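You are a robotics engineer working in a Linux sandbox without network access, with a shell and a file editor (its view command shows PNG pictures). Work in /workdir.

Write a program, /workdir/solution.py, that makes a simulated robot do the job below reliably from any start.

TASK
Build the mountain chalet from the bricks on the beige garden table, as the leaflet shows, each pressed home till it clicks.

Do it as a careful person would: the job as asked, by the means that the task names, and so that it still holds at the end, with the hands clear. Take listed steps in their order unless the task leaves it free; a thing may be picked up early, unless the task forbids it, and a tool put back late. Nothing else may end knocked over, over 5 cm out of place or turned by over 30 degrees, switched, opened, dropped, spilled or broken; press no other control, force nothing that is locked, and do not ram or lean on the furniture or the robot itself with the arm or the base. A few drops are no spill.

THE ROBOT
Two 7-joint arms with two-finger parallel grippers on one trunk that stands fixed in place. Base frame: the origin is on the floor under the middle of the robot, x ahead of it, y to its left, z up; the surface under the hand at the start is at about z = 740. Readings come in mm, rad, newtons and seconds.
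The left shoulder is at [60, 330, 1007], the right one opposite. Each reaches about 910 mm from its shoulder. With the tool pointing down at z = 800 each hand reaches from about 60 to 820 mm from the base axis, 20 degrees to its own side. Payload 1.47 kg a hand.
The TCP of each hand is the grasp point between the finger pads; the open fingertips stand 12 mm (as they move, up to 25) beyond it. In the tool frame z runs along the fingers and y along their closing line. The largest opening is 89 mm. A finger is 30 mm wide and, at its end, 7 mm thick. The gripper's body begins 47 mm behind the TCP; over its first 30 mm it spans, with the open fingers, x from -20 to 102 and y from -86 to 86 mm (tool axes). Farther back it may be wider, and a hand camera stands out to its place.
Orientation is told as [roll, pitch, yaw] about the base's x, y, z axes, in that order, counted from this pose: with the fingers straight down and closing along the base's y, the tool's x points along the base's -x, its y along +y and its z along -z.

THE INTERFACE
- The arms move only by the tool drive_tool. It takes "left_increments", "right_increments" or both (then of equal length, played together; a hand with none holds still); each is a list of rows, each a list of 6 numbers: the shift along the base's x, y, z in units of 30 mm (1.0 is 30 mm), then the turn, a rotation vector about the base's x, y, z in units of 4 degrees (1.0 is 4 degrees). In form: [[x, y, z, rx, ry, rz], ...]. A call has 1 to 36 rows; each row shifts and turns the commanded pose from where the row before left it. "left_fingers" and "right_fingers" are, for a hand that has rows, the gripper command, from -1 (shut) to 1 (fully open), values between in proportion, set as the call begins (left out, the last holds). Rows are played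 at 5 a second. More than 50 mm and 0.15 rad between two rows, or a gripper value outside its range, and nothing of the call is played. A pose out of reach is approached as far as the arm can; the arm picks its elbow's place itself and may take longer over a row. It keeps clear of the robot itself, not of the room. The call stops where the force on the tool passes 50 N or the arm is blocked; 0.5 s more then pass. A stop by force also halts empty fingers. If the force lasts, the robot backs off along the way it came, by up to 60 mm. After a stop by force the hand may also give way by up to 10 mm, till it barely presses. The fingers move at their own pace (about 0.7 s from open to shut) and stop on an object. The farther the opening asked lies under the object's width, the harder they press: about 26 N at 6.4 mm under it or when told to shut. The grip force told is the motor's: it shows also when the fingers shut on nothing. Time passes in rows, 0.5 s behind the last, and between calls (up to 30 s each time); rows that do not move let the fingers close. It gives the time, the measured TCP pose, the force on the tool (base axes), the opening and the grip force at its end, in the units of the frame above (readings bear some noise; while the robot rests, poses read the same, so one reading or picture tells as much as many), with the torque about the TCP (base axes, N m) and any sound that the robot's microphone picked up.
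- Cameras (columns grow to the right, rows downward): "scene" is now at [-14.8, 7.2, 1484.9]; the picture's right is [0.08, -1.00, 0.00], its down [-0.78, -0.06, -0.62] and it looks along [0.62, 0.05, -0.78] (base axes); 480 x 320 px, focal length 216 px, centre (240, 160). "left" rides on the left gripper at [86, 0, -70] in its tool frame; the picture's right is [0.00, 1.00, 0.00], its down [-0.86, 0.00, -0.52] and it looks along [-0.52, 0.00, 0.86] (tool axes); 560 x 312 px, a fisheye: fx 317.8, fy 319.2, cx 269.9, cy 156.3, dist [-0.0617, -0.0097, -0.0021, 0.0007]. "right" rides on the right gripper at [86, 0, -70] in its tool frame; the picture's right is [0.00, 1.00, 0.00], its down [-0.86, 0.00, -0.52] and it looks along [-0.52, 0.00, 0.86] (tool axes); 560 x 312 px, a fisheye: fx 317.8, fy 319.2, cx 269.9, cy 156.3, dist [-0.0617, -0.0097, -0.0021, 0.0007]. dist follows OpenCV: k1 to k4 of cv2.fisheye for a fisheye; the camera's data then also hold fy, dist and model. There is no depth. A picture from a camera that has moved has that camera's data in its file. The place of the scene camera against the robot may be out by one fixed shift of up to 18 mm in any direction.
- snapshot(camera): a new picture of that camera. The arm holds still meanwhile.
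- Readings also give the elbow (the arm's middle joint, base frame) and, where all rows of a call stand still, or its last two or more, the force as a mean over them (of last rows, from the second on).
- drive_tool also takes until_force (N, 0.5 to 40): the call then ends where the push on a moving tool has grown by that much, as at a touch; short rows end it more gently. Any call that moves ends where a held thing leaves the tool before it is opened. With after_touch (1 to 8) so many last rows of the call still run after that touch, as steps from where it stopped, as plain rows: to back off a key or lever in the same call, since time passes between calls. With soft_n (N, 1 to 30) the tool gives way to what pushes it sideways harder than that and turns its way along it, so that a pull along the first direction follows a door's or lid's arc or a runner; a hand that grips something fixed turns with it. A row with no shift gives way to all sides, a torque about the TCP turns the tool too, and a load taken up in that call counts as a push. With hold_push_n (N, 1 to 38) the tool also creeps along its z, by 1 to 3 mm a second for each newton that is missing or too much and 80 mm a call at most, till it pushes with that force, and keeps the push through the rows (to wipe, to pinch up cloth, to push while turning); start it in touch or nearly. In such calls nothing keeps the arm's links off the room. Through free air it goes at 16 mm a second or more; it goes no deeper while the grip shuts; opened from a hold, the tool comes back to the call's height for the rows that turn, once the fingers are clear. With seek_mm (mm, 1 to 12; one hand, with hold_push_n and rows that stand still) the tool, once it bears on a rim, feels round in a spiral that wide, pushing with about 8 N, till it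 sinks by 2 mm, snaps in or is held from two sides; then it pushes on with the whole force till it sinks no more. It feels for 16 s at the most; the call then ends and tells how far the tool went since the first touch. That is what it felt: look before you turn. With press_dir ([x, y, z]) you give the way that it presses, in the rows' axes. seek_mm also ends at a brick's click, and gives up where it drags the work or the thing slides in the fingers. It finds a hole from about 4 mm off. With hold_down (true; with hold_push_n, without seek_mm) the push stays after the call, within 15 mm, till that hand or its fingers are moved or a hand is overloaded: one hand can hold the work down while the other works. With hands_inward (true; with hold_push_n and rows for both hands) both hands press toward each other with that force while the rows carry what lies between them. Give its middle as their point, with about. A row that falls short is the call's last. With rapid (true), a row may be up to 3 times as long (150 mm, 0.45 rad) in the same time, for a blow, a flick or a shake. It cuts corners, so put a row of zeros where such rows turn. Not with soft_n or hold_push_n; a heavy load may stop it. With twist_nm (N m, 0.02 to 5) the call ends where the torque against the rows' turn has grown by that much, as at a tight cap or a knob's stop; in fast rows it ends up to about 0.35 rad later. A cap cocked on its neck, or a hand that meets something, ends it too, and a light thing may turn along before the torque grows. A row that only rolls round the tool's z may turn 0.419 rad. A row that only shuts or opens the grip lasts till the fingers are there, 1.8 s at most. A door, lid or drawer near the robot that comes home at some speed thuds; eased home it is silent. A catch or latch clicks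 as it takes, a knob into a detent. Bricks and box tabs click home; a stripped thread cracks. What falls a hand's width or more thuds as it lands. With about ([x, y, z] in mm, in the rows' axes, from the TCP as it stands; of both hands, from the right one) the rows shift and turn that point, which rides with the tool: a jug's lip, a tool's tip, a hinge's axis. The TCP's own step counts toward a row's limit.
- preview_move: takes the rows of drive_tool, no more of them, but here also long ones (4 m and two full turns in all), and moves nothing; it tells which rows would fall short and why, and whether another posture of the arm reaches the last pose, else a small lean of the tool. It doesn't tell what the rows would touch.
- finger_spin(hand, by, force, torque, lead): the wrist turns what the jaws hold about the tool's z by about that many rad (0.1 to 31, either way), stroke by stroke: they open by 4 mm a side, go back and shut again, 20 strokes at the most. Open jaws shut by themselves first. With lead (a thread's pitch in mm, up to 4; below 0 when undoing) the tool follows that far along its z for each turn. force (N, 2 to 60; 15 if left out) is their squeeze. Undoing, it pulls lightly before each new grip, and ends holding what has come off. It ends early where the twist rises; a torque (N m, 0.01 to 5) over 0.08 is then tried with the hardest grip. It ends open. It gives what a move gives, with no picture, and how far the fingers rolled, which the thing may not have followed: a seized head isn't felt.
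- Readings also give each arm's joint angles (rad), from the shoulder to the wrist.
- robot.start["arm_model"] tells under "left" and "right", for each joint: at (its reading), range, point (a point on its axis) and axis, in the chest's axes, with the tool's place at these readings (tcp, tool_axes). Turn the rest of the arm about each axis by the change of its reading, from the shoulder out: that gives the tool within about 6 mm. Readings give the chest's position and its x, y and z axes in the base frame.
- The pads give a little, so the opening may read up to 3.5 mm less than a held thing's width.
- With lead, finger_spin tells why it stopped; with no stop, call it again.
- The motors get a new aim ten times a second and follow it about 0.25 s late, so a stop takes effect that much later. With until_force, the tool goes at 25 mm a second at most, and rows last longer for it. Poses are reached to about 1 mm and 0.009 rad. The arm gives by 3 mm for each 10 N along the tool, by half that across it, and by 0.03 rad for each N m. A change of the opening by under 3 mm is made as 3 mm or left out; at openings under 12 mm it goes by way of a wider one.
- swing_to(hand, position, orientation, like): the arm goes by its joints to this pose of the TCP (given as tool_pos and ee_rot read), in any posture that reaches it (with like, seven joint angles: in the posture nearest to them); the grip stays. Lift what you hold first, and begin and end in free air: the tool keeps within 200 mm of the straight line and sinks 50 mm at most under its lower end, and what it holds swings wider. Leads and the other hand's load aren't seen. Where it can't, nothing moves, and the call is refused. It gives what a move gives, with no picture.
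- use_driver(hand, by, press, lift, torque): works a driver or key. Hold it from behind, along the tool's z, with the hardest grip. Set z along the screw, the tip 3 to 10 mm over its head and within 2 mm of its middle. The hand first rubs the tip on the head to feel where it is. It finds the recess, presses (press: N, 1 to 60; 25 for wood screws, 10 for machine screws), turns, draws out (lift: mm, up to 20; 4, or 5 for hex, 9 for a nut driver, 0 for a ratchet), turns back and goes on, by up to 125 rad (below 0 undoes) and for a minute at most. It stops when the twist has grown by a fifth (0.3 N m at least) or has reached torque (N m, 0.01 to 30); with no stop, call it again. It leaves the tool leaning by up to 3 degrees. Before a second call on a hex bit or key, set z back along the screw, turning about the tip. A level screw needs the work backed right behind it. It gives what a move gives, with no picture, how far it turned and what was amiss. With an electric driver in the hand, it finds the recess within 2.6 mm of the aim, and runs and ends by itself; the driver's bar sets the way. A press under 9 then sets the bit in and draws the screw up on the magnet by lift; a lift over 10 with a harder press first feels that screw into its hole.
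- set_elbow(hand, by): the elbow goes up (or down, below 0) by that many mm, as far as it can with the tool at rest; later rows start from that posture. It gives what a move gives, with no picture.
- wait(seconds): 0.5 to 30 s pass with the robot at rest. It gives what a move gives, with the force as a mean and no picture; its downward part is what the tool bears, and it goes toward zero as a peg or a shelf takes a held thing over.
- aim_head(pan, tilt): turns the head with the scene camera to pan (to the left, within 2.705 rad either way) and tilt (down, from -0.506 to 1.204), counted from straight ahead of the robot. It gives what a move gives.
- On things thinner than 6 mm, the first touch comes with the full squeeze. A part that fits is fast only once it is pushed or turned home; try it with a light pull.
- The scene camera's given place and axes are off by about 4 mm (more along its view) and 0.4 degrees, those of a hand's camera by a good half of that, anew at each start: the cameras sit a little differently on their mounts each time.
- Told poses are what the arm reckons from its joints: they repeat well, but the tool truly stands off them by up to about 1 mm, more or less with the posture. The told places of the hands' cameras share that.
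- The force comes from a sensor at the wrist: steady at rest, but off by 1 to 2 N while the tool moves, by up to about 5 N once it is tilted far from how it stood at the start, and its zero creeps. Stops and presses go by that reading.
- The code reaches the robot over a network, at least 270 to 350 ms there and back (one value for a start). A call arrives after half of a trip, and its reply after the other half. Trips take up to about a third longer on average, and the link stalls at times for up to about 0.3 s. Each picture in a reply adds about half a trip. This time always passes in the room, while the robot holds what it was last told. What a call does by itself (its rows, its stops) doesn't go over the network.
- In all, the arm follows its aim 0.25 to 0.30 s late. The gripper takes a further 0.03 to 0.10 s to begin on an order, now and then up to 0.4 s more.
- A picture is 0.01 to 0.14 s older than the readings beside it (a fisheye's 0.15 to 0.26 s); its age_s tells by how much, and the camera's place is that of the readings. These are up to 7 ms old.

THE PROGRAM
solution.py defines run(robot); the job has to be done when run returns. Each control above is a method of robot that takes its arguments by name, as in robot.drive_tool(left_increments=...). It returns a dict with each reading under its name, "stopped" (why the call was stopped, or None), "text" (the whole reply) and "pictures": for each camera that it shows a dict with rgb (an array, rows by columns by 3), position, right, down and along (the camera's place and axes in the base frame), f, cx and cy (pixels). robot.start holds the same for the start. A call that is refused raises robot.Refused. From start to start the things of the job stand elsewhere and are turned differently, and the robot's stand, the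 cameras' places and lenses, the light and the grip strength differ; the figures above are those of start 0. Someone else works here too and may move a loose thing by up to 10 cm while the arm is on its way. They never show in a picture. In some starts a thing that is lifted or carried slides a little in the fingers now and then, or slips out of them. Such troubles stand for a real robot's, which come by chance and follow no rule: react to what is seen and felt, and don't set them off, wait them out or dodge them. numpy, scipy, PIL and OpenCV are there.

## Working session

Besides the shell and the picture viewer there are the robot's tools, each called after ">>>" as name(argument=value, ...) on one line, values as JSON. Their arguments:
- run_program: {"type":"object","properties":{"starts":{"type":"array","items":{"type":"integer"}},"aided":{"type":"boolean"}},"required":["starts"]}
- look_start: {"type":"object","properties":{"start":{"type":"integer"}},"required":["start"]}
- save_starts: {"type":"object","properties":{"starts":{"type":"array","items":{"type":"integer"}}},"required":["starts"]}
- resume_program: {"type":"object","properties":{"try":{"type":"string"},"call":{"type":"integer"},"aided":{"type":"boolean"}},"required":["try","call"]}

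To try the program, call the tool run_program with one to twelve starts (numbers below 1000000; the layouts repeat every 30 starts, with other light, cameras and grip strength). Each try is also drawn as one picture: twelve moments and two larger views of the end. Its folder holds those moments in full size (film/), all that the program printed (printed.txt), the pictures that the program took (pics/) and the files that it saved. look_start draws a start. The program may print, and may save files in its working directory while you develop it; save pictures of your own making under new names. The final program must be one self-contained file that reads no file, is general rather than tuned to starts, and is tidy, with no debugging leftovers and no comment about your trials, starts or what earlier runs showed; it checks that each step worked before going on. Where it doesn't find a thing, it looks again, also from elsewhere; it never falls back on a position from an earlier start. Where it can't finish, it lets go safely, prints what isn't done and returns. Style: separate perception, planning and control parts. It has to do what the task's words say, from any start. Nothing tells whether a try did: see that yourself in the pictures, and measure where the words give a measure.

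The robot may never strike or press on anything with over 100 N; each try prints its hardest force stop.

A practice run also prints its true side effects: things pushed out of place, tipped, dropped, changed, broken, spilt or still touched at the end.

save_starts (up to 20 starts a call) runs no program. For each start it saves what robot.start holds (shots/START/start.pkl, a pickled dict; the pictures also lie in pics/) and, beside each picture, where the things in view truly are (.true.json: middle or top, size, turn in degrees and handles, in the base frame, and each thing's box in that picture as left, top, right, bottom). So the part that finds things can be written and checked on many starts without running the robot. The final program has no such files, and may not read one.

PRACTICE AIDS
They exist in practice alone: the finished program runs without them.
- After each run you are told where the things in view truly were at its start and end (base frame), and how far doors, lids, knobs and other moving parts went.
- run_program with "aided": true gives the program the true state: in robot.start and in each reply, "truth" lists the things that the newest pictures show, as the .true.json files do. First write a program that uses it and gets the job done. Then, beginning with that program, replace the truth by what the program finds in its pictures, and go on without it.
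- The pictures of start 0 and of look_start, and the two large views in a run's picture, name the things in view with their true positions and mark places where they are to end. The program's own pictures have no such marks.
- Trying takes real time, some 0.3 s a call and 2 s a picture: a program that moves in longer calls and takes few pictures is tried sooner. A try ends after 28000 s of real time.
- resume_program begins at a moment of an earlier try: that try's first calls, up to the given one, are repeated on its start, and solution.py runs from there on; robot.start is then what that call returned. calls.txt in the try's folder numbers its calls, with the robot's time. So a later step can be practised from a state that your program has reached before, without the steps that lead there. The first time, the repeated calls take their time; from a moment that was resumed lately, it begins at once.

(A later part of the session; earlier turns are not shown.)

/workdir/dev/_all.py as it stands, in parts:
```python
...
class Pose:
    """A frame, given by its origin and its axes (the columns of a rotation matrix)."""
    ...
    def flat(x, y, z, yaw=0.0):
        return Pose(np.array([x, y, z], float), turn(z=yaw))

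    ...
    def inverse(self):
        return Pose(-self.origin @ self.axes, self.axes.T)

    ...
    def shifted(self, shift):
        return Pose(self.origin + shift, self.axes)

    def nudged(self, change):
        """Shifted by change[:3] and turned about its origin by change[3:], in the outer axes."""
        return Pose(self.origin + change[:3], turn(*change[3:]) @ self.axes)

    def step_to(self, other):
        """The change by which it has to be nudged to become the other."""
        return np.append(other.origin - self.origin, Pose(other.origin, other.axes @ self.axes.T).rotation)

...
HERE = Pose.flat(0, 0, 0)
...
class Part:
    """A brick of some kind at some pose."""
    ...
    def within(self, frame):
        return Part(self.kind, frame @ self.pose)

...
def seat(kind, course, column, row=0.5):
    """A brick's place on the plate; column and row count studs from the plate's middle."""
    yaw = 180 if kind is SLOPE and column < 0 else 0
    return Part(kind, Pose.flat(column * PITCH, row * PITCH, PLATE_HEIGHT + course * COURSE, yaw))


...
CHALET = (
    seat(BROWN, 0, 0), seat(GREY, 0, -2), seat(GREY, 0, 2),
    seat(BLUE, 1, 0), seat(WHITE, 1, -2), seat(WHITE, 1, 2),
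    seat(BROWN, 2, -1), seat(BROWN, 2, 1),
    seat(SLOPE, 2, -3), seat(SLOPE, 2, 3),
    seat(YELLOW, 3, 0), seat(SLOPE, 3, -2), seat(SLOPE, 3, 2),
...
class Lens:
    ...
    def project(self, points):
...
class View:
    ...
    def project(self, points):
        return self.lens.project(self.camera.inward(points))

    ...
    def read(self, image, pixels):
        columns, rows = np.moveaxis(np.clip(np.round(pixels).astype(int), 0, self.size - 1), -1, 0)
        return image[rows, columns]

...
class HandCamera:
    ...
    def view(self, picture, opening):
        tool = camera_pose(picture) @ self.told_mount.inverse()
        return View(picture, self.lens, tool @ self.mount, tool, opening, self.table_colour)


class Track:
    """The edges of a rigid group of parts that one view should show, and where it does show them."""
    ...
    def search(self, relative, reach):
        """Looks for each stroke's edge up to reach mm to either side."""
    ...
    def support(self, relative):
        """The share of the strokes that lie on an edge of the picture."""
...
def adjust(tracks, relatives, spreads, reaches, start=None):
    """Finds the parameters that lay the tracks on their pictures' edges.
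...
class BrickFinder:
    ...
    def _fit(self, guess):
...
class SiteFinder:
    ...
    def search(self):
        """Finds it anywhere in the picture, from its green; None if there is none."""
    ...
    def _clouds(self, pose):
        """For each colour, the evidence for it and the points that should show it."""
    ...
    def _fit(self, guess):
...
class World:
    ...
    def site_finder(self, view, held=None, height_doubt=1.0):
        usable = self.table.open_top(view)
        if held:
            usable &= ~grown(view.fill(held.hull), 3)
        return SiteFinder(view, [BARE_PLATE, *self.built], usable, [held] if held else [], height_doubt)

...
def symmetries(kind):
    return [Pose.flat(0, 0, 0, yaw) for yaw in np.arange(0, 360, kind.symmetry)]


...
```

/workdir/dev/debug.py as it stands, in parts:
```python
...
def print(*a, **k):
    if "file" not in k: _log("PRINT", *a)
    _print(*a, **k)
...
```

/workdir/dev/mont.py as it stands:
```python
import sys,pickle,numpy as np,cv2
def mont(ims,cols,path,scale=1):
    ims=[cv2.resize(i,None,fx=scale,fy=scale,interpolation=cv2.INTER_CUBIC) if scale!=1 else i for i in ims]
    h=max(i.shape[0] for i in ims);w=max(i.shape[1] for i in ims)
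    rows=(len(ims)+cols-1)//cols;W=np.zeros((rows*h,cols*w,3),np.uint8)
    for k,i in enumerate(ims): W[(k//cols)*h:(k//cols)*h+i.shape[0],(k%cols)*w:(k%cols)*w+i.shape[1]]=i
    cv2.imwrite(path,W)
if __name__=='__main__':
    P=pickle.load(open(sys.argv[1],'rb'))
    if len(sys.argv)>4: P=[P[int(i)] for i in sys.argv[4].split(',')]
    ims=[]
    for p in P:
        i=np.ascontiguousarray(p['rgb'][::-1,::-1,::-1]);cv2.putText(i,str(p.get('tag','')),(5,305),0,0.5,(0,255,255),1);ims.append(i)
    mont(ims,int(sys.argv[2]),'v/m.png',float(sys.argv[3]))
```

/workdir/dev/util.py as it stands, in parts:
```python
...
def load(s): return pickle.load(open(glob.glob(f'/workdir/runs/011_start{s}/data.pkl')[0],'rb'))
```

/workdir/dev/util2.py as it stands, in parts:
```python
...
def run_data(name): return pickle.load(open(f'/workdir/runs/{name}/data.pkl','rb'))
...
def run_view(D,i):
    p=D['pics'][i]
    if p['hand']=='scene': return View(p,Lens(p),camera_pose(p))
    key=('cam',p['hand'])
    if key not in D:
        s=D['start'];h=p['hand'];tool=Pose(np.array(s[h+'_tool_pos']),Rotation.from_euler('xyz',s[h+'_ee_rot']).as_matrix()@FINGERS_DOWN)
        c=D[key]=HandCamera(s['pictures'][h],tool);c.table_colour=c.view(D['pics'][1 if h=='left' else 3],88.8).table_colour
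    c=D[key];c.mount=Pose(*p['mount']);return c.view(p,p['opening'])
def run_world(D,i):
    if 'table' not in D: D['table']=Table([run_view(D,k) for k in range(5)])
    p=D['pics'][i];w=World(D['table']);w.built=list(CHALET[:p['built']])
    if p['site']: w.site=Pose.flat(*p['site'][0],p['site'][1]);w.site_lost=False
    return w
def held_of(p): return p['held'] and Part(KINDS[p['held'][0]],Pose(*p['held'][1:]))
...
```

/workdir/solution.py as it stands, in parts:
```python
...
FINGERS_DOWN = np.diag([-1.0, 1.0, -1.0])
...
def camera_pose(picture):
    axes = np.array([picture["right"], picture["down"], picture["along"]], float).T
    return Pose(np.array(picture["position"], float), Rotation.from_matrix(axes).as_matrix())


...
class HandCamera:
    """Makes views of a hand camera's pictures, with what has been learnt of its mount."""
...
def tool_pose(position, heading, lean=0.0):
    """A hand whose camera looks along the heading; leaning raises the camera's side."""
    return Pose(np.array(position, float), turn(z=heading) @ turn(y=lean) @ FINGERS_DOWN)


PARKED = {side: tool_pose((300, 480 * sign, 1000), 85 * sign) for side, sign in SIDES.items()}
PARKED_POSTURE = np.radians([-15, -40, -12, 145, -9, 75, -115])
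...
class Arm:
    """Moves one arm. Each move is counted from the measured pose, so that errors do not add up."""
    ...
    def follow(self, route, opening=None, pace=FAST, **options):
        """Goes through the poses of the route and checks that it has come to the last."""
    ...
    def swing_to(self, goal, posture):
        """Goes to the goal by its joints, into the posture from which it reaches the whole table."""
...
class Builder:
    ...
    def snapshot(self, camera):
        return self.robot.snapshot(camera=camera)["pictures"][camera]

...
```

View /workdir/v/m.png

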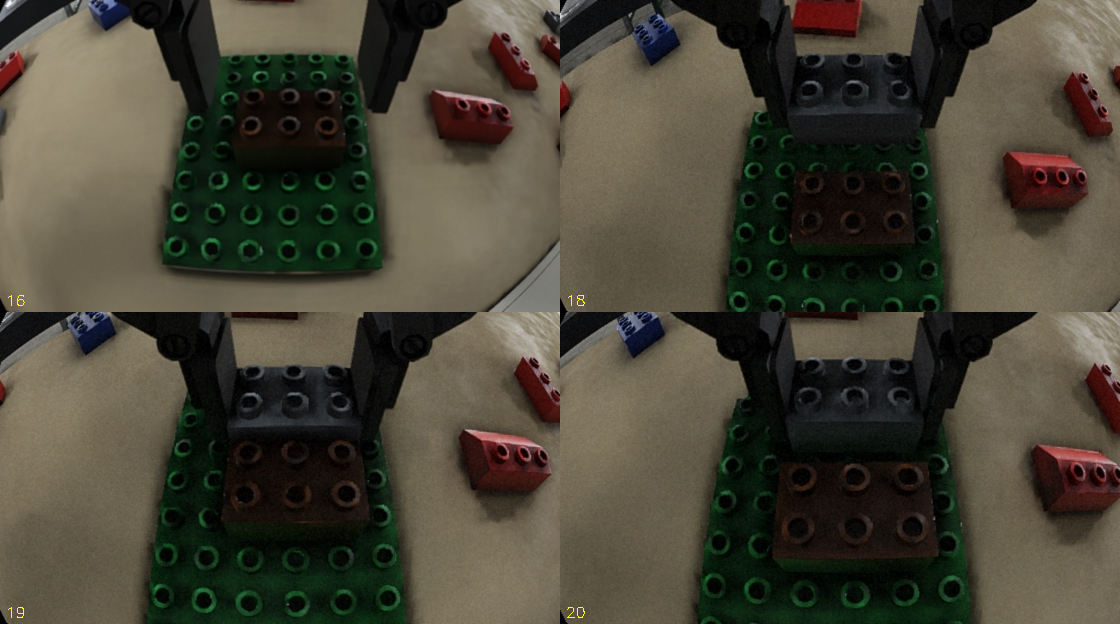

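```bash
cd /workdir/dev && cat util.py | head -40 && cat > t21.py <<'E'
from util2 import *
pal=np.array([[180,170,140],[128,128,128],[110,60,30],[255,0,0],[255,255,0],[0,200,0],[0,0,255],[255,0,255]],np.uint8)
ims=[]
for run,i in (('013_start65',19),('013_start70',None),('013_start84',None),('013_start89',None)):
    D=run_data(run)
    if i is None: i=[k for k,p in enumerate(D['pics']) if p['built']==1 and p['held']][1]
    v=run_view(D,i);w=run_world(D,i);h=held_of(D['pics'][i]).within(v.tool)
    f=w.site_finder(v,h)
    for du in (0,-16,16):
        r=f._fit(w.site@Pose.flat(du,0,0));print(run,i,du,f'sup{r.support:.2f} agr{r.agreement:.2f} shown{r.shown:.2f}',[ (len(p),round(float(v.read(e,v.project(p)).sum()))) for e,p in f._clouds(r.pose)])
    im=pal[v.labels].copy();im[~f.usable]//=3
    ims+=[np.ascontiguousarray(D['pics'][i]['rgb'][::-1,::-1,::-1]),np.ascontiguousarray(im[::-1,::-1,::-1])]
mont([m[:,140:430] for m in ims],4,'/workdir/v/m.png',1)
E
python t21.py
```

```text
import sys,pickle,glob,types,json,time
sys.path.insert(0,'/workdir/dev')
from mont import mont
src=''.join(open(f).read() for f in sorted(glob.glob('/workdir/src/[a-z]_*.py')))
open('/workdir/dev/_all.py','w').write(src)
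from _all import *
np.set_printoptions(precision=2,suppress=True,linewidth=170)
_L={}
def mount_of(start,h):
    tool=Pose(np.array(start[h+'_tool_pos']),Rotation.from_euler('xyz',start[h+'_ee_rot']).as_matrix()@FINGERS_DOWN)
    return tool.inverse()@camera_pose(start['pictures'][h])
def mkview(p,start,corr=None,opening=None,tc=None):
    key=(p['f'],p['cx'])
    if key not in _L:_L[key]=Lens(p)
    cam=camera_pose(p)
    if 'dist' not in p: return View(p,_L[key],cam)
    m=mount_of(start,p['hand']);tool=cam@m.inverse()
    if corr is not None: cam=tool@m.nudged(corr)
    return View(p,_L[key],cam,tool,p.get('opening',opening) if opening is None else opening,tc)
def kind_of(t):
    n=t['name']
    if 'plate' in n:return PLATE
    if 'sloped' in n:return SLOPE
    if 'two-by-two' in n:return CHIMNEY
    return {k.colour:k for k in (GREY,BROWN,WHITE,BLUE,YELLOW)}[n.split()[0]]
def part_of(t):
    k=kind_of(t);return Part(k,Pose.flat(*t['centre'][:2],TABLE_Z,t['yaw']+(90 if k.shape is BRICK else 0)))
def draw(view,parts,pose=HERE,blockers=(),z=3,crop=True,img=None,col=(0,255,255)):
    im=cv2.resize((255*np.clip(view.rgb/200,0,1)**0.7).astype(np.uint8)[...,::-1].copy(),None,fx=z,fy=z,interpolation=cv2.INTER_CUBIC) if img is None else img
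    tr=Track(view,parts,pose,blockers)
    if len(tr.strokes)==0: return im
    uv=(view.project(pose.outward(tr.strokes))+0.5)*z-0.5
    for s in uv: cv2.polylines(im,[np.round(s[1:4]*16).astype(np.int32)],False,col,1,cv2.LINE_AA,4)
    if crop:
        a=np.maximum(uv.reshape(-1,2).min(0)-25,0).astype(int);b=(uv.reshape(-1,2).max(0)+25).astype(int)
        im=im[a[1]:b[1],a[0]:b[0]][::-1,::-1].copy()
    return im
PAL=np.array([(120,170,200),(128,128,128),(20,50,100),(0,0,255),(0,220,255),(0,160,0),(255,0,0),(255,0,255)],np.uint8)
def load(s): return pickle.load(open(glob.glob(f'/workdir/runs/011_start{s}/data.pkl')[0],'rb'))
013_start65 19 0 sup0.85 agr0.74 shown0.61 [(112, -15), (40, -3), (106, 97)]
013_start65 19 -16 sup0.75 agr0.92 shown0.65 [(115, -19), (30, 24), (111, 88)]
013_start65 19 16 sup0.71 agr0.49 shown0.58 [(112, -16), (42, -23), (111, 96)]
013_start70 19 0 sup0.89 agr0.74 shown0.61 [(108, -10), (40, -2), (106, 92)]
013_start70 19 -16 sup0.77 agr0.91 shown0.66 [(107, -14), (30, 23), (111, 84)]
013_start70 19 16 sup0.75 agr0.50 shown0.58 [(111, -11), (42, -21), (111, 90)]
013_start84 22 0 sup0.86 agr0.75 shown0.61 [(111, -7), (41, -1), (109, 99)]
013_start84 22 -16 sup0.75 agr0.93 shown0.63 [(120, -15), (30, 23), (114, 90)]
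013_start84 22 16 sup0.73 agr0.49 shown0.59 [(111, -4), (42, -23), (114, 99)]
013_start89 20 0 sup0.89 agr0.75 shown0.64 [(108, -5), (40, -3), (106, 98)]
013_start89 20 -16 sup0.75 agr0.94 shown0.69 [(111, -13), (30, 25), (111, 90)]
013_start89 20 16 sup0.72 agr0.51 shown0.60 [(111, -3), (42, -22), (111, 97)]
```

View /workdir/v/m.png

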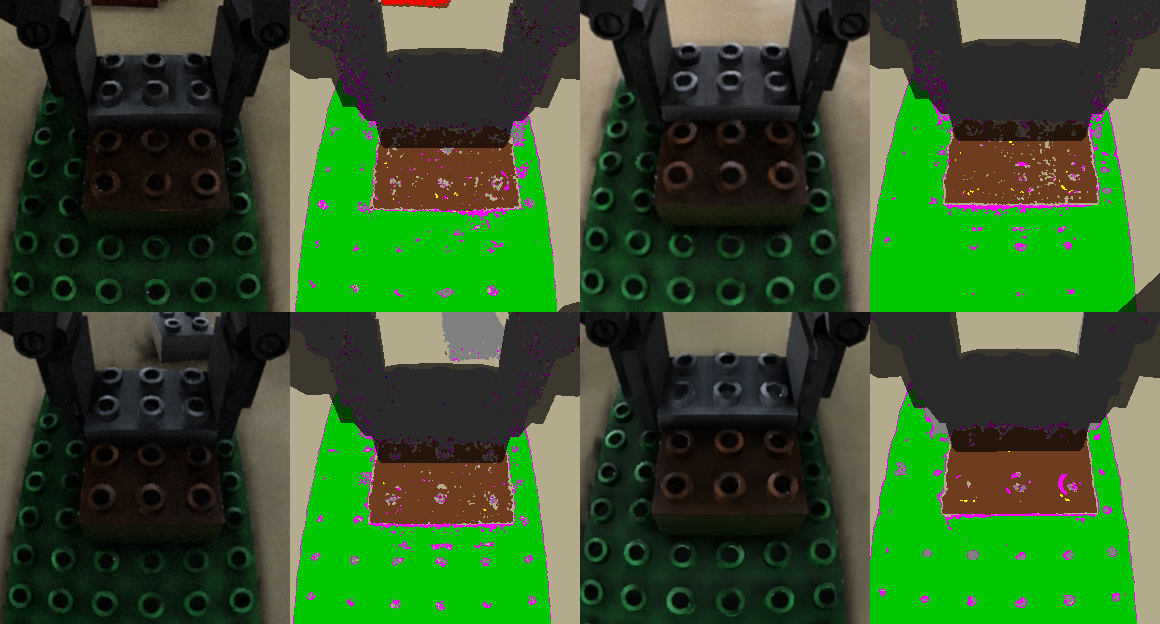

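```bash
cd /workdir && ls runs/013_start61 && cat > dev/t22.py <<'E'
from util2 import *
import re
for run in sorted(glob.glob('/workdir/runs/013_*')):
    name=run.split('/')[-1];D=run_data(name)
    seen=[];out=[]
    for i,p in enumerate(D['pics']):
        for t in p['truth'] or []:
            c=np.array(t['centre'])
            if not any(t['name']==u[0] and np.linalg.norm(c-u[1])<5 for u in seen):
                seen.append((t['name'],c))
                if i>8 and (c[2]<752 and c[2]>740) : out.append(f"p{i}b{p['built']} {t['name'].replace('two-by-three ','')[:9]}{c[:2].astype(int).tolist()}t{t['tilt']}")
    print(name[9:],len(D['pics']),'; '.join(out[:9]))
E
python dev/t22.py 2>&1 | cut -c1-420; grep -h 'held d' runs/013*/log.txt | python -c "
import sys,re,numpy as np
A=np.array([re.search(r'\[(.*?)\]',l)[1].split() for l in sys.stdin],float)
print(len(A)); print(A[(abs(A[:,0])>2.5)&(A[:,2]>-2)].round(1))"
```

```text
calls.txt
data.pkl
film
film.png
log.txt
pics
printed.txt
solution.py
61 89 p55b9 green bas[552, -77]t0; p56b9 green bas[550, -83]t0
62 49 p21b1 green bas[701, -113]t0
63 55 p54b8 green bas[501, -218]t0
64 54 p42b7 green bas[527, -7]t0; p53b8 green bas[499, -17]t0
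65 142 p24b1 green bas[596, 552]t0; p32b1 green bas[601, 552]t0
66 126 p13b0 green bas[646, 41]t0; p50b8 green bas[645, 46]t0
67 105 p14b0 green bas[694, 142]t0; p62b11 green bas[697, 146]t0; p71b12 green bas[694, 151]t2
68 93 p77b14 green bas[520, -109]t0
69 55 p20b0 green bas[525, -238]t0
70 58 p26b1 green bas[385, 287]t0
84 56 p14b0 green bas[663, 23]t0; p15b0 green bas[645, 13]t0
89 56 p13b0 green bas[636, -25]t0
228
[[ 6.3 -0.   2.8 -0.  -2.9  0. ]
 [ 9.   0.   3.9  0.  -4.3 -0. ]
 [ 4.7  0.  -0.4  0.  -4.7 -0. ]]
```

```bash
cd /workdir && cat > dev/t22.py <<'E'
from util2 import *
import re
for run in sorted(glob.glob('/workdir/runs/%s*'%sys.argv[1])):
    name=run.split('/')[-1];D=run_data(name)
    seen=[];out=[]
    for i,p in enumerate(D['pics']):
        for t in p['truth'] or []:
            c=np.array(t['centre'])
            if not any(t['name']==u[0] and np.linalg.norm(c-u[1])<5 for u in seen):
                seen.append((t['name'],c))
                if i>4 and 740<c[2]<756 and 'plate' not in t['name']: out.append(f"p{i}b{p['built']} {t['name'].replace('two-by-three ','')[:5]}{c[:2].astype(int).tolist()}"+(f"t{t['tilt']}" if t['tilt'] else ''))
    print(name[9:],len(D['pics']),'; '.join(out[:9]))
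E
python dev/t22.py 013 2>&1 | cut -c1-420; grep -h PRINT runs/013*/log.txt | cut -c1-90 | sort | uniq -c | sort -rn | head -24; grep -n -B14 -m1 'did not shut' runs/013_start61/log.txt | sed -E 's/ +/ /g' | cut -c1-200
```

```text
61 89 p14b0 brown[709, -351]
62 49 p23b1 grey [621, 40]
63 55 p37b5 white[600, -20]; p46b7 brown[581, 21]
64 54 
65 142 p24b1 red s[627, 449]; p27b1 grey [648, 629]
66 126 p23b2 grey [740, 220]; p42b6 brown[521, 61]; p47b7 brown[740, 219]; p77b14 red s[700, 220]; p81b14 red s[468, -24]; p85b14 red s[459, -139]
67 105 p14b0 red s[580, 99]; p24b2 grey [640, 259]; p29b3 blue [600, 261]; p46b7 brown[601, -1]; p59b10 yello[620, 40]
68 93 p60b10 yello[500, -240]; p74b13 red s[640, -61]; p79b14 red s[619, -22]; p84b14 red s[674, -117]
69 55 p20b0 red s[488, -327]
70 58 p24b1 brown[475, 320]
84 56 p27b1 red s[746, 333]; p27b1 red s[679, 350]
89 56 p13b0 brown[585, -103]
      4 PRINT the right arm did not get there: out of reach
      4 PRINT the left arm did not get there: out of reach
      3 PRINT red sloped brick: the brick in the hand cannot be made out
      3 PRINT red sloped brick: the brick does not catch on the studs
      3 PRINT grey brick: the left arm did not get there: out of reach
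      3 PRINT grey brick: the brick does not catch on the studs
      3 PRINT Not done: a grey brick is nowhere to be seen or reached.
      2 PRINT grey brick: the plate is not where it was
      2 PRINT brown brick: the right arm did not get there: out of reach
      2 PRINT Not done: the next grey brick could not be set in.
      2 PRINT Not done: the base plate is nowhere to be seen or reached.
      1 PRINT small grey brick: the left arm did not get there: out of reach
      1 PRINT red sloped brick: the plate is not where it was
      1 PRINT n_reach(grip.side, release.shifted(18 * UP)))
      1 PRINT hin_reach(grip.side, release.shifted(18 * UP)))
      1 PRINT grey brick: the right arm did not get there: out of reach
      1 PRINT built 9 pics 89 real 2582s cpu 37s {'calls': 282, 'n_calibrate': 2, 'n_pick': 11, 'n
      1 PRINT built 8 pics 55 real 1926s cpu 23s {'calls': 238, 'n_calibrate': 2, 'n_pick': 11, 'n
      1 PRINT built 8 pics 54 real 2019s cpu 22s {'calls': 248, 'n_calibrate': 2, 'n_pick': 9, 'n_
      1 PRINT built 2 pics 56 real 1220s cpu 23s {'calls': 130, 'n_calibrate': 2, 'n_draw_site_nea
      1 PRINT built 16 pics 93 real 3324s cpu 42s {'calls': 404, 'n_calibrate': 2, 'n_pick': 21, '
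      1 PRINT built 15 pics 126 real 4416s cpu 42s {'calls': 497, 'n_calibrate': 2, 'n_draw_site_n
      1 PRINT built 12 pics 105 real 3517s cpu 46s {'calls': 393, 'n_calibrate': 2, 'n_draw_site_n
      1 PRINT built 1 pics 58 real 1475s cpu 59s {'calls': 145, 'n_calibrate': 2, 'n_pick': 3, 'n_
64-MOVE brown brick [ 708.6 -249.8 740. ] y35.1 grip r [ 708.6 -249.8 770.7] h-145 tw28 ln0 st578 op62 slop0.0 -> seat 0 r [560.1 -92.8 777.1] h-103 tw51 ln0 st478 0.1s
65- route l [ 300. 480. 1000.] h85 tw-127 ln0 st317 n3 0.0s
66- t94 n37 d[-254.5 594.5 165.5] -> l [ 298.9 480.8 1001.4] h85 tw-127 ln0 st319 F[ 0.2 -0.2 -0.3] op88.8 q[42, -69, -46, -80] 
67- t96 swing l [299.8 479.7 999.2] h85 tw-127 ln0 st316 q[ -14. -40. -14. 145. -9. 75. -118.] real 239 None
68- route r [ 708.6 -249.8 850.7] h-145 tw28 ln0 st585 n3 0.0s
69- t100 n16 d[ 408.7 229.5 -148.3] -> r [ 708.1 -249.7 851.3] h-145 tw28 ln0 st585 F[0.2 0.2 0.3] op88.8 q[7, 43, 1, -28] 
70- PIC 13 right
71- observe 0.2s n16 lostFalse new: ['brown[710, -251] m1.76 d187', 'grey[675, -82] m1.82 d414']
72-MOVE brown brick [ 710.1 -250.6 740. ] y33.1 grip r [ 710.1 -250.6 770.7] h-147 tw26 ln0 st579 op62 slop0.0 -> seat 0 r [560.1 -92.8 777.1] h-103 tw51 ln0 st478 0.1s
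73-== pick
74- route r [ 710.1 -250.6 802.7] h-147 tw26 ln0 st580 n3 0.0s
75- t103 n5 d[ 2. -0.9 -48.6] -> r [ 709.8 -251. 803.2] h-147 tw26 ln0 st580 F[0.4 0.5 0.3] op62.2 q[7, 47, 0, -26] 
76- t105 n8 d[ 0.3 0.4 -32.5] -> r [ 710. -249.6 771.2] h-147 tw26 ln0 st579 F[ 0.3 -0.1 0.2] op62.2 q[7, 49, 0, -26] 6.0 
77- t107 n3 d[0. 0. 0.] -> r [ 710. -249.7 771.4] h-147 tw26 ln0 st579 F[0.4 0.1 0.2] op0.0 q[7, 49, 0, -26] 
78:PRINT brown brick: the fingers did not shut on the brick
```

```bash
cd /workdir && grep -nE 'held d\[ *-?([2-9]\.|1\.[5-9])' runs/013*/log.txt | sed -E 's/ +/ /g' | cut -c1-120; grep -c slipped runs/013*/log.txt | tr '\n' ' '; head -c 1200 runs/013_start61/calls.txt
```

```text
runs/013_start61/log.txt:490: held d[-8.15 -0. -4.65 0. 7.43 0. ] sup0.52 0.2s
runs/013_start61/log.txt:540: held d[-3.53 0.01 -2.42 0. -0.55 -0. ] sup0.74 0.2s
runs/013_start63/log.txt:485: held d[ 1.6 0.06 0.81 0.01 3.95 -0. ] sup0.68 0.0s
runs/013_start63/log.txt:500: held d[-7.01 0.05 -7.07 -0.01 5.47 0.01] sup0.63 0.2s
runs/013_start63/log.txt:518: held d[-2.35 -0.04 -1.67 -0.01 2.83 0. ] sup0.56 0.2s
runs/013_start64/log.txt:84: held d[-1.84 0. 0.15 -0. -0.44 0.01] sup0.75 0.0s
runs/013_start64/log.txt:123: held d[-1.95 0.06 0.18 0.02 -0.26 -0.02] sup0.78 0.0s
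runs/013_start64/log.txt:361: held d[-1.56 -0.04 -3.69 0.02 -1.61 -0.02] sup0.82 0.2s
runs/013_start64/log.txt:394: held d[-1.64 0.34 -0.27 0.03 -0.91 0.01] sup0.75 0.0s
runs/013_start64/log.txt:442: held d[ 1.55 -0.02 0.94 -0. 4.29 -0. ] sup0.75 0.0s
runs/013_start64/log.txt:458: held d[-3.34 -0.12 -6.36 -0.03 3.07 0.01] sup0.62 0.2s
runs/013_start64/log.txt:498: held d[-3.46 0.04 -7.89 -0.03 2.27 0.02] sup0.65 0.2s
runs/013_start64/log.txt:514: held d[ 1.63 0.06 -1.35 -0.04 0.27 0.04] sup0.73 0.0s
runs/013_start66/log.txt:548: held d[1.66 0.05 1.11 0.01 4.76 0. ] sup0.74 0.0s
runs/013_start66/log.txt:818: held d[ 6.32 -0.05 2.75 -0.01 -2.89 0.01] sup0.32 0.1s
runs/013_start67/log.txt:454: held d[-1.84 -0.3 0.38 -0.04 0.01 0.01] sup0.77 0.0s
runs/013_start67/log.txt:632: held d[-2.32 -0.34 0.58 -0.02 0.73 0.01] sup0.74 0.0s
runs/013_start67/log.txt:694: held d[ -2.61 0.07 -11.6 0.01 1.58 -0. ] sup0.66 0.2s
runs/013_start68/log.txt:158: held d[-1.59 0.5 -0.24 0.04 -0.69 0.01] sup0.75 0.0s
runs/013_start68/log.txt:199: held d[-1.79 0.46 0.08 0.04 0.12 0. ] sup0.81 0.0s
runs/013_start68/log.txt:448: held d[-1.57 0.18 0.01 -0.01 -0.22 0.03] sup0.80 0.0s
runs/013_start68/log.txt:708: held d[-1.52 0.46 0.43 0.02 -0.78 0.03] sup0.73 0.0s
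runs/013_start68/log.txt:791: held d[ 9.04 0.01 3.87 0. -4.33 -0. ] sup0.56 0.1s
runs/013_start68/log.txt:807: held d[ 4.67 0.01 -0.4 0.01 -4.71 -0.01] sup0.33 0.2s
runs/013_start61/log.txt:0 runs/013_start62/log.txt:0 runs/013_start63/log.txt:0 runs/013_start64/log.txt:0 runs/013_start65/log.txt:0 runs/013_start66/log.txt:0 runs/013_start67/log.txt:0 runs/013_start68/log.txt:0 runs/013_start69/log.txt:0 runs/013_start70/log.txt:0 runs/013_start84/log.txt:0 runs/013_start89/log.txt:0 1 2.1 s swing_to
2 5.3 s swing_to
3 5.7 s snapshot
4 10.4 s drive_tool
5 10.9 s snapshot
6 13.9 s drive_tool
7 14.3 s snapshot
8 18.2 s drive_tool
9 22.8 s drive_tool
10 23.1 s snapshot
11 26.2 s drive_tool
12 26.6 s snapshot
13 33.7 s drive_tool
14 34.1 s snapshot
15 38.0 s drive_tool
16 38.4 s snapshot
17 44.4 s drive_tool
18 44.7 s snapshot
19 48.9 s drive_tool
20 49.3 s snapshot
21 57.7 s drive_tool
22 58.8 s drive_tool
23 60.9 s swing_to
24 66.2 s drive_tool
25 66.6 s snapshot
26 70.5 s drive_tool
27 70.9 s snapshot
28 76.7 s drive_tool
29 77.0 s snapshot
30 81.3 s drive_tool
31 81.7 s snapshot
32 92.5 s drive_tool
33 93.7 s drive_tool
34 95.9 s swing_to
35 100.0 s drive_tool
36 100.3 s snapshot
37 102.9 s drive_tool
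38 105.4 s drive_tool
39 107.3 s drive_tool
40 109.1 s drive_tool
41 111.4 s drive_tool
42 113.6 s drive_tool
43 114.0 s snapshot
44 118.8 s drive_tool
45 124.8 s drive_tool
46 125.2 s snapshot
47 127.9 s drive_tool
48 130.4 s drive_tool
49 132.6 s drive_tool
50 136.4 s drive_tool
51 136.8 s snapshot
52 139.6 s drive_tool
53 140.0 s snapshot
54 141.6 s drive_tool
55 142.9 s drive_tool
56 144.3 s drive_tool
57 145.6 s drive_tool
58 146.9 s drive_tool
59 148.3 s dri
```

```bash
cd /workdir && python - <<'E'
import sys;sys.path.insert(0,'dev')
import re,glob,numpy as np
np.set_printoptions(precision=2,suppress=True,linewidth=200)
# first and second held fit per fill
rows=[]
for path in sorted(glob.glob('runs/013*/log.txt')):
    cur=None
    for l in open(path):
        if l.startswith('== fill'): cur=[];rows.append([path[-10:-8],None,cur])
        elif 'PRESS' in l or l.startswith('=='): cur=None
        elif cur is not None and (m:=re.search(r'held d\[(.*?)\] sup([\d.]+)',l)): cur.append(np.array(m[1].split()+[m[2]],float))
        elif cur is not None and (m:=re.search(r'MEAS seat(\d+)',l)): rows[-1][1]=int(m[1])
for s in range(16):
    A=[r[2] for r in rows if r[1]==s and len(r[2])==2]
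    if not A: continue
    A=np.array(A)
    print(s,len(A),'first med',np.median(A[:,0][:,[0,1,2,4,6]],0),'sd',A[:,0][:,[0,2,4]].std(0),'second med',np.median(A[:,1][:,[0,2,4,6]],0),'sd',A[:,1][:,[0,2,4]].std(0))
E
```

```text
0 12 first med [-0.42  0.17  0.17 -0.03  0.76] sd [0.73 0.5  0.35] second med [ 0.04 -0.12 -0.05  0.85] sd [0.16 0.15 0.19]
1 13 first med [-0.55  0.3  -0.02 -0.26  0.82] sd [0.68 0.38 0.25] second med [-0.2   0.01 -0.26  0.81] sd [0.27 0.19 0.2 ]
2 4 first med [-0.43  0.03  0.04  0.08  0.8 ] sd [0.77 0.17 0.13] second med [-0.55  0.33 -0.71  0.78] sd [0.23 0.21 0.28]
3 6 first med [-0.24  0.2   0.63 -0.07  0.78] sd [0.45 0.56 0.28] second med [-0.01 -0.02  0.02  0.78] sd [0.08 1.23 0.19]
4 6 first med [-0.38  0.1   0.03  0.03  0.81] sd [0.42 0.36 0.3 ] second med [-0.23  0.04 -0.32  0.81] sd [0.19 0.1  0.42]
5 6 first med [-0.67  0.07  0.17 -0.21  0.8 ] sd [0.35 0.18 0.45] second med [-0.34  0.12 -0.47  0.78] sd [0.28 0.23 0.25]
6 6 first med [-0.65  0.24  0.18 -0.53  0.78] sd [0.54 0.3  0.21] second med [-0.01  0.04 -0.02  0.78] sd [0.36 0.22 0.31]
7 6 first med [-1.33  0.17  0.36 -0.07  0.75] sd [0.34 0.36 0.46] second med [-0.65  0.18 -0.61  0.74] sd [0.37 0.27 0.4 ]
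8 6 first med [-0.8   0.09  0.29 -0.31  0.74] sd [0.88 1.41 0.28] second med [-0.06  0.34 -0.09  0.73] sd [0.85 0.37 2.01]
9 3 first med [-0.63  0.14  0.24 -0.64  0.75] sd [0.53 0.47 0.22] second med [1.36 0.67 3.61 0.73] sd [0.8  0.4  2.01]
10 3 first med [-0.72 -0.18  0.36  0.    0.8 ] sd [0.56 0.39 0.46] second med [-0.04  0.05  0.01  0.81] sd [0.06 0.05 0.02]
11 3 first med [-0.78 -0.21  0.4  -0.33  0.74] sd [1.12 0.2  0.52] second med [-0.17 -0.01 -0.3   0.73] sd [0.12 0.12 0.27]
12 3 first med [0.39 0.18 0.42 3.68 0.71] sd [0.2  0.38 2.22] second med [ 0.25 -0.06  0.31  0.7 ] sd [0.42 0.56 1.71]
13 2 first med [-1.38  0.13  0.57 -0.44  0.73] sd [0.14 0.14 0.34] second med [ 0.15 -0.09  0.15  0.74] sd [0.18 0.15 0.11]
14 5 first med [-0.62 -0.2   0.4   0.35  0.72] sd [0.32 0.52 1.35] second med [1.16 0.   2.96 0.74] sd [0.63 0.55 1.88]
15 2 first med [-0.28 -0.05 -0.17  0.52  0.7 ] sd [0.33 0.11 0.16] second med [-0.04 -0.   -0.11  0.7 ] sd [0.12 0.21 0.08]
```

```bash
cd /workdir/dev && cat > fillset.py <<'E'
from util2 import *
import re
num=lambda s:np.array(s.split(),float)
def fillset(prefix):
    out=[]
    for path in sorted(glob.glob(f'/workdir/runs/{prefix}*/log.txt')):
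        run=path.split('/')[3];cur=None;rows=[];plan=None
        for l in open(path):
            if m:=re.search(r't\d+ n(\d+) d\[(.*?)\] -> (\w) \[(.*?)\] h(-?\d+).*F\[(.*?)\]',l):
                r=(num(m[2]),num(m[4]),num(m[6]),float(m[5]),'click' in l);rows.append(r)
            elif m:=re.search(r'^MOVE .* grip \w \[(.*?)\]',l): plan=num(m[1])
            elif l.startswith('== fill'): cur=dict(run=run,pics=[],plan=plan,grip=rows[-1][1])
            elif l.startswith('=='): cur=None
            elif cur and (m:=re.search(r'PIC (\d+)',l)): cur['pics'].append(int(m[1]))
            elif cur and (m:=re.search(r'MEAS seat(\d+) err uvz\[(.*?)\]',l)): cur['seat']=int(m[1]);cur['jump']=abs(num(m[2])[0])>8 and abs(num(m[2])[2])<12;rows=[]
            elif cur and 'PRESS' in l:
                f=np.array([r[2][2] for r in rows[:-1]]);z=np.array([r[1][2] for r in rows[:-1]]);i=int(np.argmax(f>1.7))
                j=int(np.argmax(f>9.5)) if (f>9.5).any() else len(f)-1
                cur.update(touch=rows[i][1],f=f[i],sink=z[i]-z[j],click='True' in l,rows=rows[i:]);out.append(cur);cur=None
    return out
E
cat > t23.py <<'E'
from fillset import *
F=[f for f in fillset('013')+fillset('012') if not f['jump'] and f['seat']!=15]
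DS={}
def est(view,kind,exp,spreads,blockers):
    body=[Part(kind,HERE)];inc=view.camera.inverse()@view.tool
    tr=Track(view,body,view.tool@exp,blockers)
    ch=adjust([tr],lambda c:[inc@exp.nudged(c)],spreads,(3,2,1.2,0.8))
    return ch,tr.support(inc@exp.nudged(ch))
R=[]
for f in F:
    D=DS.setdefault(f['run'],None) or DS.__setitem__(f['run'],run_data(f['run'])) or DS[f['run']]
    i0,i1=f['pics'][0],f['pics'][-1];v0,v1=run_view(D,i0),run_view(D,i1);w=run_world(D,i1);h=held_of(D['pics'][i0])
    if len(f['pics'])>3 or len(w.built)!=f['seat']: continue
    d=(f['plan']-f['grip'])@v0.tool.axes*[0,0,1]
    exp=h.pose.shifted(d)
    c={}
    for name,sp in (('broad',(4,.4,3,.2,4,.2)),('tight',(4,.4,.15,.2,.15,.2)),('zfree',(4,.4,3,.2,.15,.2))):
        c[name]=[est(v,h.kind,exp,sp,w.structure) for v in (v0,v1)]
    hh=Part(h.kind,exp.nudged(c['tight'][0][0]))
    sites={hd:w.site_finder(v1,hh.within(v1.tool),hd)._fit(w.site) for hd in (1.0,0.05)}
    R.append(dict(f,c=c,exp=exp,tool=v1.tool,sites={k:(s.pose.origin,s.pose.yaw,s.support) for k,s in sites.items()},dz=d[2]))
pickle.dump(R,open('/tmp/R.pkl','wb'));print(len(R))
E
python t23.py && cat > t24.py <<'E'
from fillset import *
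R=pickle.load(open('/tmp/R.pkl','rb'))
for name in ('broad','zfree','tight'):
  for k in (0,1):
    for hd in (1.0,0.05):
        E=[];G=[]
        for r in R:
            held=r['exp'].nudged(r['c'][name][k][0]);o,y,_=r['sites'][hd]
            seat=Pose.flat(*o,y)@CHALET[r['seat']].pose
            tool=Pose(r['touch'],r['tool'].axes)
            e=((tool@held).origin-seat.origin)@tool.axes*[1,1,-1]
            E.append(e);G.append(r['sink']>0.28)
        E=np.array(E);G=np.array(G)
        print(name,k,hd,'eng',G.sum(),E[G].mean(0),E[G].std(0),'| not',(~G).sum(),E[~G].mean(0),E[~G].std(0))
E
python t24.py
```

```text
94
broad 0 1.0 eng 73 [0.07 0.07 3.4 ] [0.73 0.55 0.61] | not 21 [0.24 0.04 4.03] [0.83 0.44 0.76]
broad 0 0.05 eng 73 [0.1  0.07 3.5 ] [0.72 0.55 0.61] | not 21 [0.29 0.06 4.2 ] [0.85 0.44 0.82]
broad 1 1.0 eng 73 [-0.02  0.07  3.33] [0.78 0.55 0.53] | not 21 [0.43 0.04 3.88] [1.25 0.44 0.67]
broad 1 0.05 eng 73 [0.01 0.07 3.42] [0.78 0.55 0.55] | not 21 [0.48 0.06 4.05] [1.26 0.43 0.71]
zfree 0 1.0 eng 73 [0.04 0.07 3.45] [0.74 0.55 0.67] | not 21 [0.13 0.04 4.17] [1.01 0.45 0.76]
zfree 0 0.05 eng 73 [0.07 0.07 3.54] [0.73 0.55 0.68] | not 21 [0.19 0.06 4.34] [1.03 0.44 0.82]
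zfree 1 1.0 eng 73 [0.05 0.07 3.42] [0.71 0.55 0.53] | not 21 [0.09 0.04 4.15] [1.08 0.44 0.77]
zfree 1 0.05 eng 73 [0.08 0.07 3.52] [0.7  0.55 0.55] | not 21 [0.14 0.06 4.32] [1.09 0.43 0.83]
tight 0 1.0 eng 73 [0.1  0.07 3.52] [0.9  0.55 0.78] | not 21 [0.16 0.04 4.21] [1.11 0.45 0.78]
tight 0 0.05 eng 73 [0.12 0.07 3.61] [0.88 0.55 0.74] | not 21 [0.22 0.06 4.39] [1.12 0.44 0.84]
tight 1 1.0 eng 73 [0.14 0.07 3.52] [0.99 0.55 0.77] | not 21 [0.15 0.04 4.22] [1.12 0.44 0.78]
tight 1 0.05 eng 73 [0.17 0.07 3.61] [0.97 0.55 0.73] | not 21 [0.2  0.06 4.39] [1.12 0.44 0.84]
```

```bash
cd /workdir/dev && cat > t24.py <<'E'
from fillset import *
R=pickle.load(open('/tmp/R.pkl','rb'))
def err(r,name,k,hd=1.0):
    held=r['exp'].nudged(r['c'][name][k][0]);o,y,_=r['sites'][hd]
    seat=Pose.flat(*o,y)@CHALET[r['seat']].pose
    home=min((seat@s@held.inverse() for s in symmetries(CHALET[r['seat']].kind)),key=lambda p:np.linalg.norm(p.step_to(r['tool'])[3:]))
    return (r['touch']-home.origin)@home.axes*[1,1,-1]
mad=lambda E:1.48*np.median(abs(E-np.median(E,0)),0)
for name in ('broad','zfree','tight'):
  for k in (0,1):
        E=np.array([err(r,name,k) for r in R]);G=np.array([r['sink']>0.28 for r in R])
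        print(name,k,'eng',G.sum(),np.median(E[G],0),mad(E[G]),'| not',(~G).sum(),np.median(E[~G],0),mad(E[~G]))
for r in R:
    if r['sink']<=0.28: print(r['run'][9:],r['seat'],f"sink{r['sink']:.1f}",*[err(r,n,k).round(1) for n,k in (('broad',0),('broad',1),('zfree',0),('zfree',1),('tight',1))],np.array([r['c'][n][1][1] for n in ('broad','zfree','tight')]))
E
python t24.py
```

```text
broad 0 eng 73 [-0.07  0.12  3.34] [0.75 0.53 0.4 ] | not 21 [0.07 0.11 4.17] [1.01 0.32 0.72]
broad 1 eng 73 [-0.04  0.13  3.31] [0.59 0.55 0.49] | not 21 [0.06 0.12 3.86] [0.86 0.34 0.49]
zfree 0 eng 73 [0.04 0.12 3.33] [0.74 0.54 0.43] | not 21 [0.08 0.13 4.21] [0.77 0.3  0.62]
zfree 1 eng 73 [0.04 0.14 3.36] [0.63 0.58 0.44] | not 21 [0.16 0.1  4.21] [0.95 0.35 0.67]
tight 0 eng 73 [-0.09  0.11  3.35] [0.77 0.56 0.34] | not 21 [-0.07  0.1   4.36] [0.94 0.35 0.84]
tight 1 eng 73 [-0.07  0.12  3.36] [0.76 0.58 0.35] | not 21 [-0.03  0.13  4.36] [0.88 0.33 0.84]
61 2 sink0.0 [-0.5  0.6  4.2] [-1.   0.6  3.6] [-0.5  0.6  4.2] [-0.9  0.6  3.8] [-0.9  0.6  3.8] [0.78 0.78 0.78]
61 9 sink0.2 [-1.3  0.9  3.2] [-1.3  0.8  3.2] [-0.4  0.9  4.2] [-0.5  0.9  4.2] [-0.1  0.9  4.6] [0.71 0.69 0.69]
62 1 sink0.1 [0.2 0.4 4.2] [0.2 0.3 4.3] [0.1 0.3 4.2] [0.2 0.3 4.4] [0.  0.3 4.1] [0.91 0.91 0.91]
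63 0 sink0.0 [-0.3  0.3  4.2] [-0.1  0.3  4.4] [-0.3  0.3  4.2] [-0.2  0.3  4.4] [-0.4  0.3  4.2] [0.82 0.82 0.83]
63 8 sink0.0 [ 0.8 -0.1  5.4] [ 0.9 -0.1  5.4] [ 0.6 -0.1  5.3] [ 0.8 -0.1  5.4] [ 0.8 -0.1  5.5] [0.64 0.61 0.61]
64 1 sink0.2 [-0.2  0.1  3.2] [-0.1  0.1  3.3] [-0.3  0.1  3.1] [-0.1  0.1  3.3] [-0.   0.1  3.3] [0.77 0.76 0.76]
64 6 sink0.0 [-0.1  0.5  4.4] [-0.2  0.5  4.2] [-0.1  0.4  4.4] [-0.4  0.5  4.1] [-0.1  0.5  4.4] [0.71 0.7  0.7 ]
64 8 sink0.0 [1.4 0.2 4.8] [0.3 0.2 3.9] [1.2 0.2 4.7] [1.2 0.2 4.7] [1.4 0.2 4.9] [0.76 0.7  0.71]
66 0 sink0.1 [-0.3 -0.3  2.5] [ 0.1 -0.3  2.9] [-0.2 -0.3  2.5] [ 0.  -0.3  2.8] [-0.1 -0.3  2.7] [0.86 0.86 0.86]
66 5 sink0.1 [0.1 0.2 4.2] [0.1 0.2 4.1] [-0.1  0.2  4.1] [-0.   0.2  4.1] [-0.2  0.2  4. ] [0.76 0.76 0.76]
66 13 sink0.1 [-0.8  0.2  4.1] [-1.2  0.2  3.8] [-0.7  0.2  4.2] [-0.8  0.2  4.2] [-0.6  0.2  4.4] [0.7  0.73 0.73]
66 14 sink0.0 [ 1.2 -0.2  4.7] [ 0.2 -0.2  3.8] [ 1.4 -0.3  4.8] [ 1.3 -0.3  4.8] [ 1.3 -0.3  4.9] [0.75 0.68 0.68]
66 14 sink0.1 [ 0.8 -1.1  4.9] [-0.5 -1.   3.7] [ 1.  -1.1  4.9] [ 0.5 -1.   4.5] [ 1.1 -1.   5.1] [0.73 0.65 0.64]
67 2 sink-0.1 [0.6 0.1 4.5] [0.5 0.1 4.4] [0.6 0.1 4.5] [0.5 0.1 4.4] [0.6 0.1 4.5] [0.76 0.76 0.75]
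67 12 sink0.1 [ 1.7 -0.1  5.2] [ 1.6 -0.1  5.1] [ 1.5 -0.1  5.2] [ 1.6 -0.1  5.3] [ 1.3 -0.1  5. ] [0.67 0.66 0.68]
68 5 sink0.2 [-0.7  0.1  3.1] [-1.   0.1  2.6] [-0.6  0.1  3.1] [-1.1  0.1  2.6] [-0.8  0.1  2.8] [0.78 0.78 0.78]
68 12 sink-0.1 [-1.6  0.3  3.8] [-1.5  0.3  4. ] [-0.4  0.3  5.1] [-0.6  0.3  5. ] [-0.6  0.3  4.9] [0.69 0.68 0.68]
68 14 sink0.1 [-0.6 -0.   3.8] [-0.8  0.   3.9] [0.1 0.  4.6] [0.2 0.  4.7] [0.5 0.1 5.1] [0.73 0.69 0.68]
69 0 sink0.0 [ 0.4 -0.4  3.7] [ 0.9 -0.4  4.1] [ 0.6 -0.4  3.8] [ 0.8 -0.4  4.1] [ 0.9 -0.4  4.1] [0.84 0.84 0.84]
0 4 sink0.2 [ 0.2 -0.7  3.8] [ 0.2 -0.7  3.8] [ 0.1 -0.7  3.8] [ 0.2 -0.7  3.8] [-0.5 -0.7  3.2] [0.85 0.85 0.84]
0 5 sink0.2 [1.4 0.3 2.7] [1.4 0.4 2.7] [1.5 0.3 2.7] [1.4 0.4 2.7] [1.9 0.4 3.2] [0.78 0.78 0.75]
```

```bash
cd /workdir/dev && cat > t25.py <<'E'
from fillset import *
for path in sorted(glob.glob('/workdir/runs/013*/log.txt'))[:8]:
    run=path.split('/')[3];D=run_data(run);E={'left':[],'right':[]}
    for l in open(path):
        if m:=re.search(r't\d+ n(\d+) d\[(.*?)\] -> (\w) \[(.*?)\]',l): pos=num(m[4])
        elif m:=re.search(r'PIC (\d+) (left|right)',l):
            i=int(m[1])
            if i>12 and i%2:
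                v=run_view(D,i);E[m[2]].append((v.tool.origin-pos)@v.tool.axes)
    for k,e in E.items():
        e=np.array(e)
        if len(e)>3: print(run,k,len(e),np.median(e,0),e.std(0))
E
python t25.py; python - <<'E'
import pickle
D=pickle.load(open('/workdir/runs/013_start61/data.pkl','rb'));p=D['pics'][20];print({k:v for k,v in p.items() if k not in('rgb','truth','mount','held')});s=D['start'];print(s['left_tool_pos'],s['left_ee_rot'])
E
```

```text
013_start61 left 15 [ 0.05 -0.23  0.  ] [0.52 0.38 0.21]
013_start61 right 23 [ 0.12 -0.36 -0.08] [0.57 0.37 0.24]
013_start62 right 18 [ 0.24 -0.52  0.24] [0.3  0.23 0.17]
013_start63 right 20 [ 0.12 -0.43  0.17] [0.32 0.31 0.24]
013_start64 left 15 [ 0.08 -0.13  0.21] [0.55 0.2  0.12]
013_start64 right 6 [ 0.71 -0.63 -0.12] [0.16 0.21 0.15]
013_start65 left 36 [-0.3  -0.16  0.  ] [0.35 0.36 0.2 ]
013_start65 right 29 [0.32 0.1  0.07] [0.33 0.29 0.24]
013_start66 left 42 [ 0.21  0.21 -0.25] [0.31 0.39 0.2 ]
013_start66 right 15 [ 0.38 -0.02  0.05] [0.27 0.41 0.27]
013_start67 left 38 [0.02 0.34 0.16] [0.4  0.35 0.15]
013_start67 right 8 [ 0.16 -0.02 -0.01] [0.43 0.39 0.22]
013_start68 left 20 [ 0.57 -0.57 -0.09] [0.36 0.41 0.15]
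013_start68 right 20 [ 0.76  0.09 -0.17] [0.43 0.26 0.21]
{'position': array([ 548.8, -139.3,  879.7]), 'right': array([-0.972 ,  0.2347,  0.0024]), 'down': array([0.2019, 0.8308, 0.5187]), 'along': array([ 0.1198,  0.5047, -0.8549]), 'f': 317.8, 'cx': 269.9, 'cy': 156.3, 'fy': 319.2, 'dist': array([-0.0617, -0.0097, -0.0021,  0.0007]), 'model': 'fisheye', 'age_s': 0.231, 'hand': 'right', 'opening': 47.7, 'built': 1, 'site': (array([551.8849303 , -90.91474659, 740.        ]), -103.32234088614872)}
[392.6, 244.6, 1079.5] [0.0, 0.0, 0.0]
```

```bash
cd /workdir && cp solution.py dev/solution_013.py && cat > /tmp/exp.py <<'E'
import pickle
def run(robot):
    arm=Arm(robot,'right');cam=HandCamera(robot.start['pictures']['right'],arm.tool)
    arm.swing_to(PARKED['right'],PARKED_POSTURE)
    rng=np.random.default_rng(1);rows=[]
    def rd(R,tag):
        t=np.array(R['right_tool_pos']);o=[tag,R['t'],t,np.array(R['right_ee_rot'])]
        if R.get('pictures') and 'right' in R['pictures']:
            vt=camera_pose(R['pictures']['right'])@cam.told_mount.inverse();o+=[vt.origin,Rotation.from_matrix(vt.axes@FINGERS_DOWN).as_euler('xyz')]
        rows.append(o)
    for base,h in (((560,-100,900),-120),((650,-250,880),100)):
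        goal=tool_pose(base,h);arm.follow([goal],48.0)
        for k in range(4):
            g=goal.shifted(np.array([*rng.uniform(-3,3,2),-25*(k%2)]))
            arm.follow([g],pace=Arm.SLOW);rows.append(['goal',0,g.origin,Rotation.from_matrix(g.axes@FINGERS_DOWN).as_euler('xyz')]);rd(arm.reading,'drive')
            rd(robot.snapshot(camera='right'),'snap')
            arm.reading=robot.wait(seconds=1.0);rd(arm.reading,'wait')
            if k%2: rd(robot.snapshot(camera='right'),'snap')
    np.set_printoptions(precision=2,suppress=True,linewidth=200)
    for r in rows:
        if r[0]=='goal': g=r;continue
        print(r[0],r[1],r[2]-g[2],1000*(r[3]-g[3]),*([r[4]-g[2],1000*(r[5]-g[3])] if len(r)>4 else []),file=open('log.txt','a'))
E
cat src/[a-f]_*.py /tmp/exp.py > solution.py
```

```text
(no output)
```

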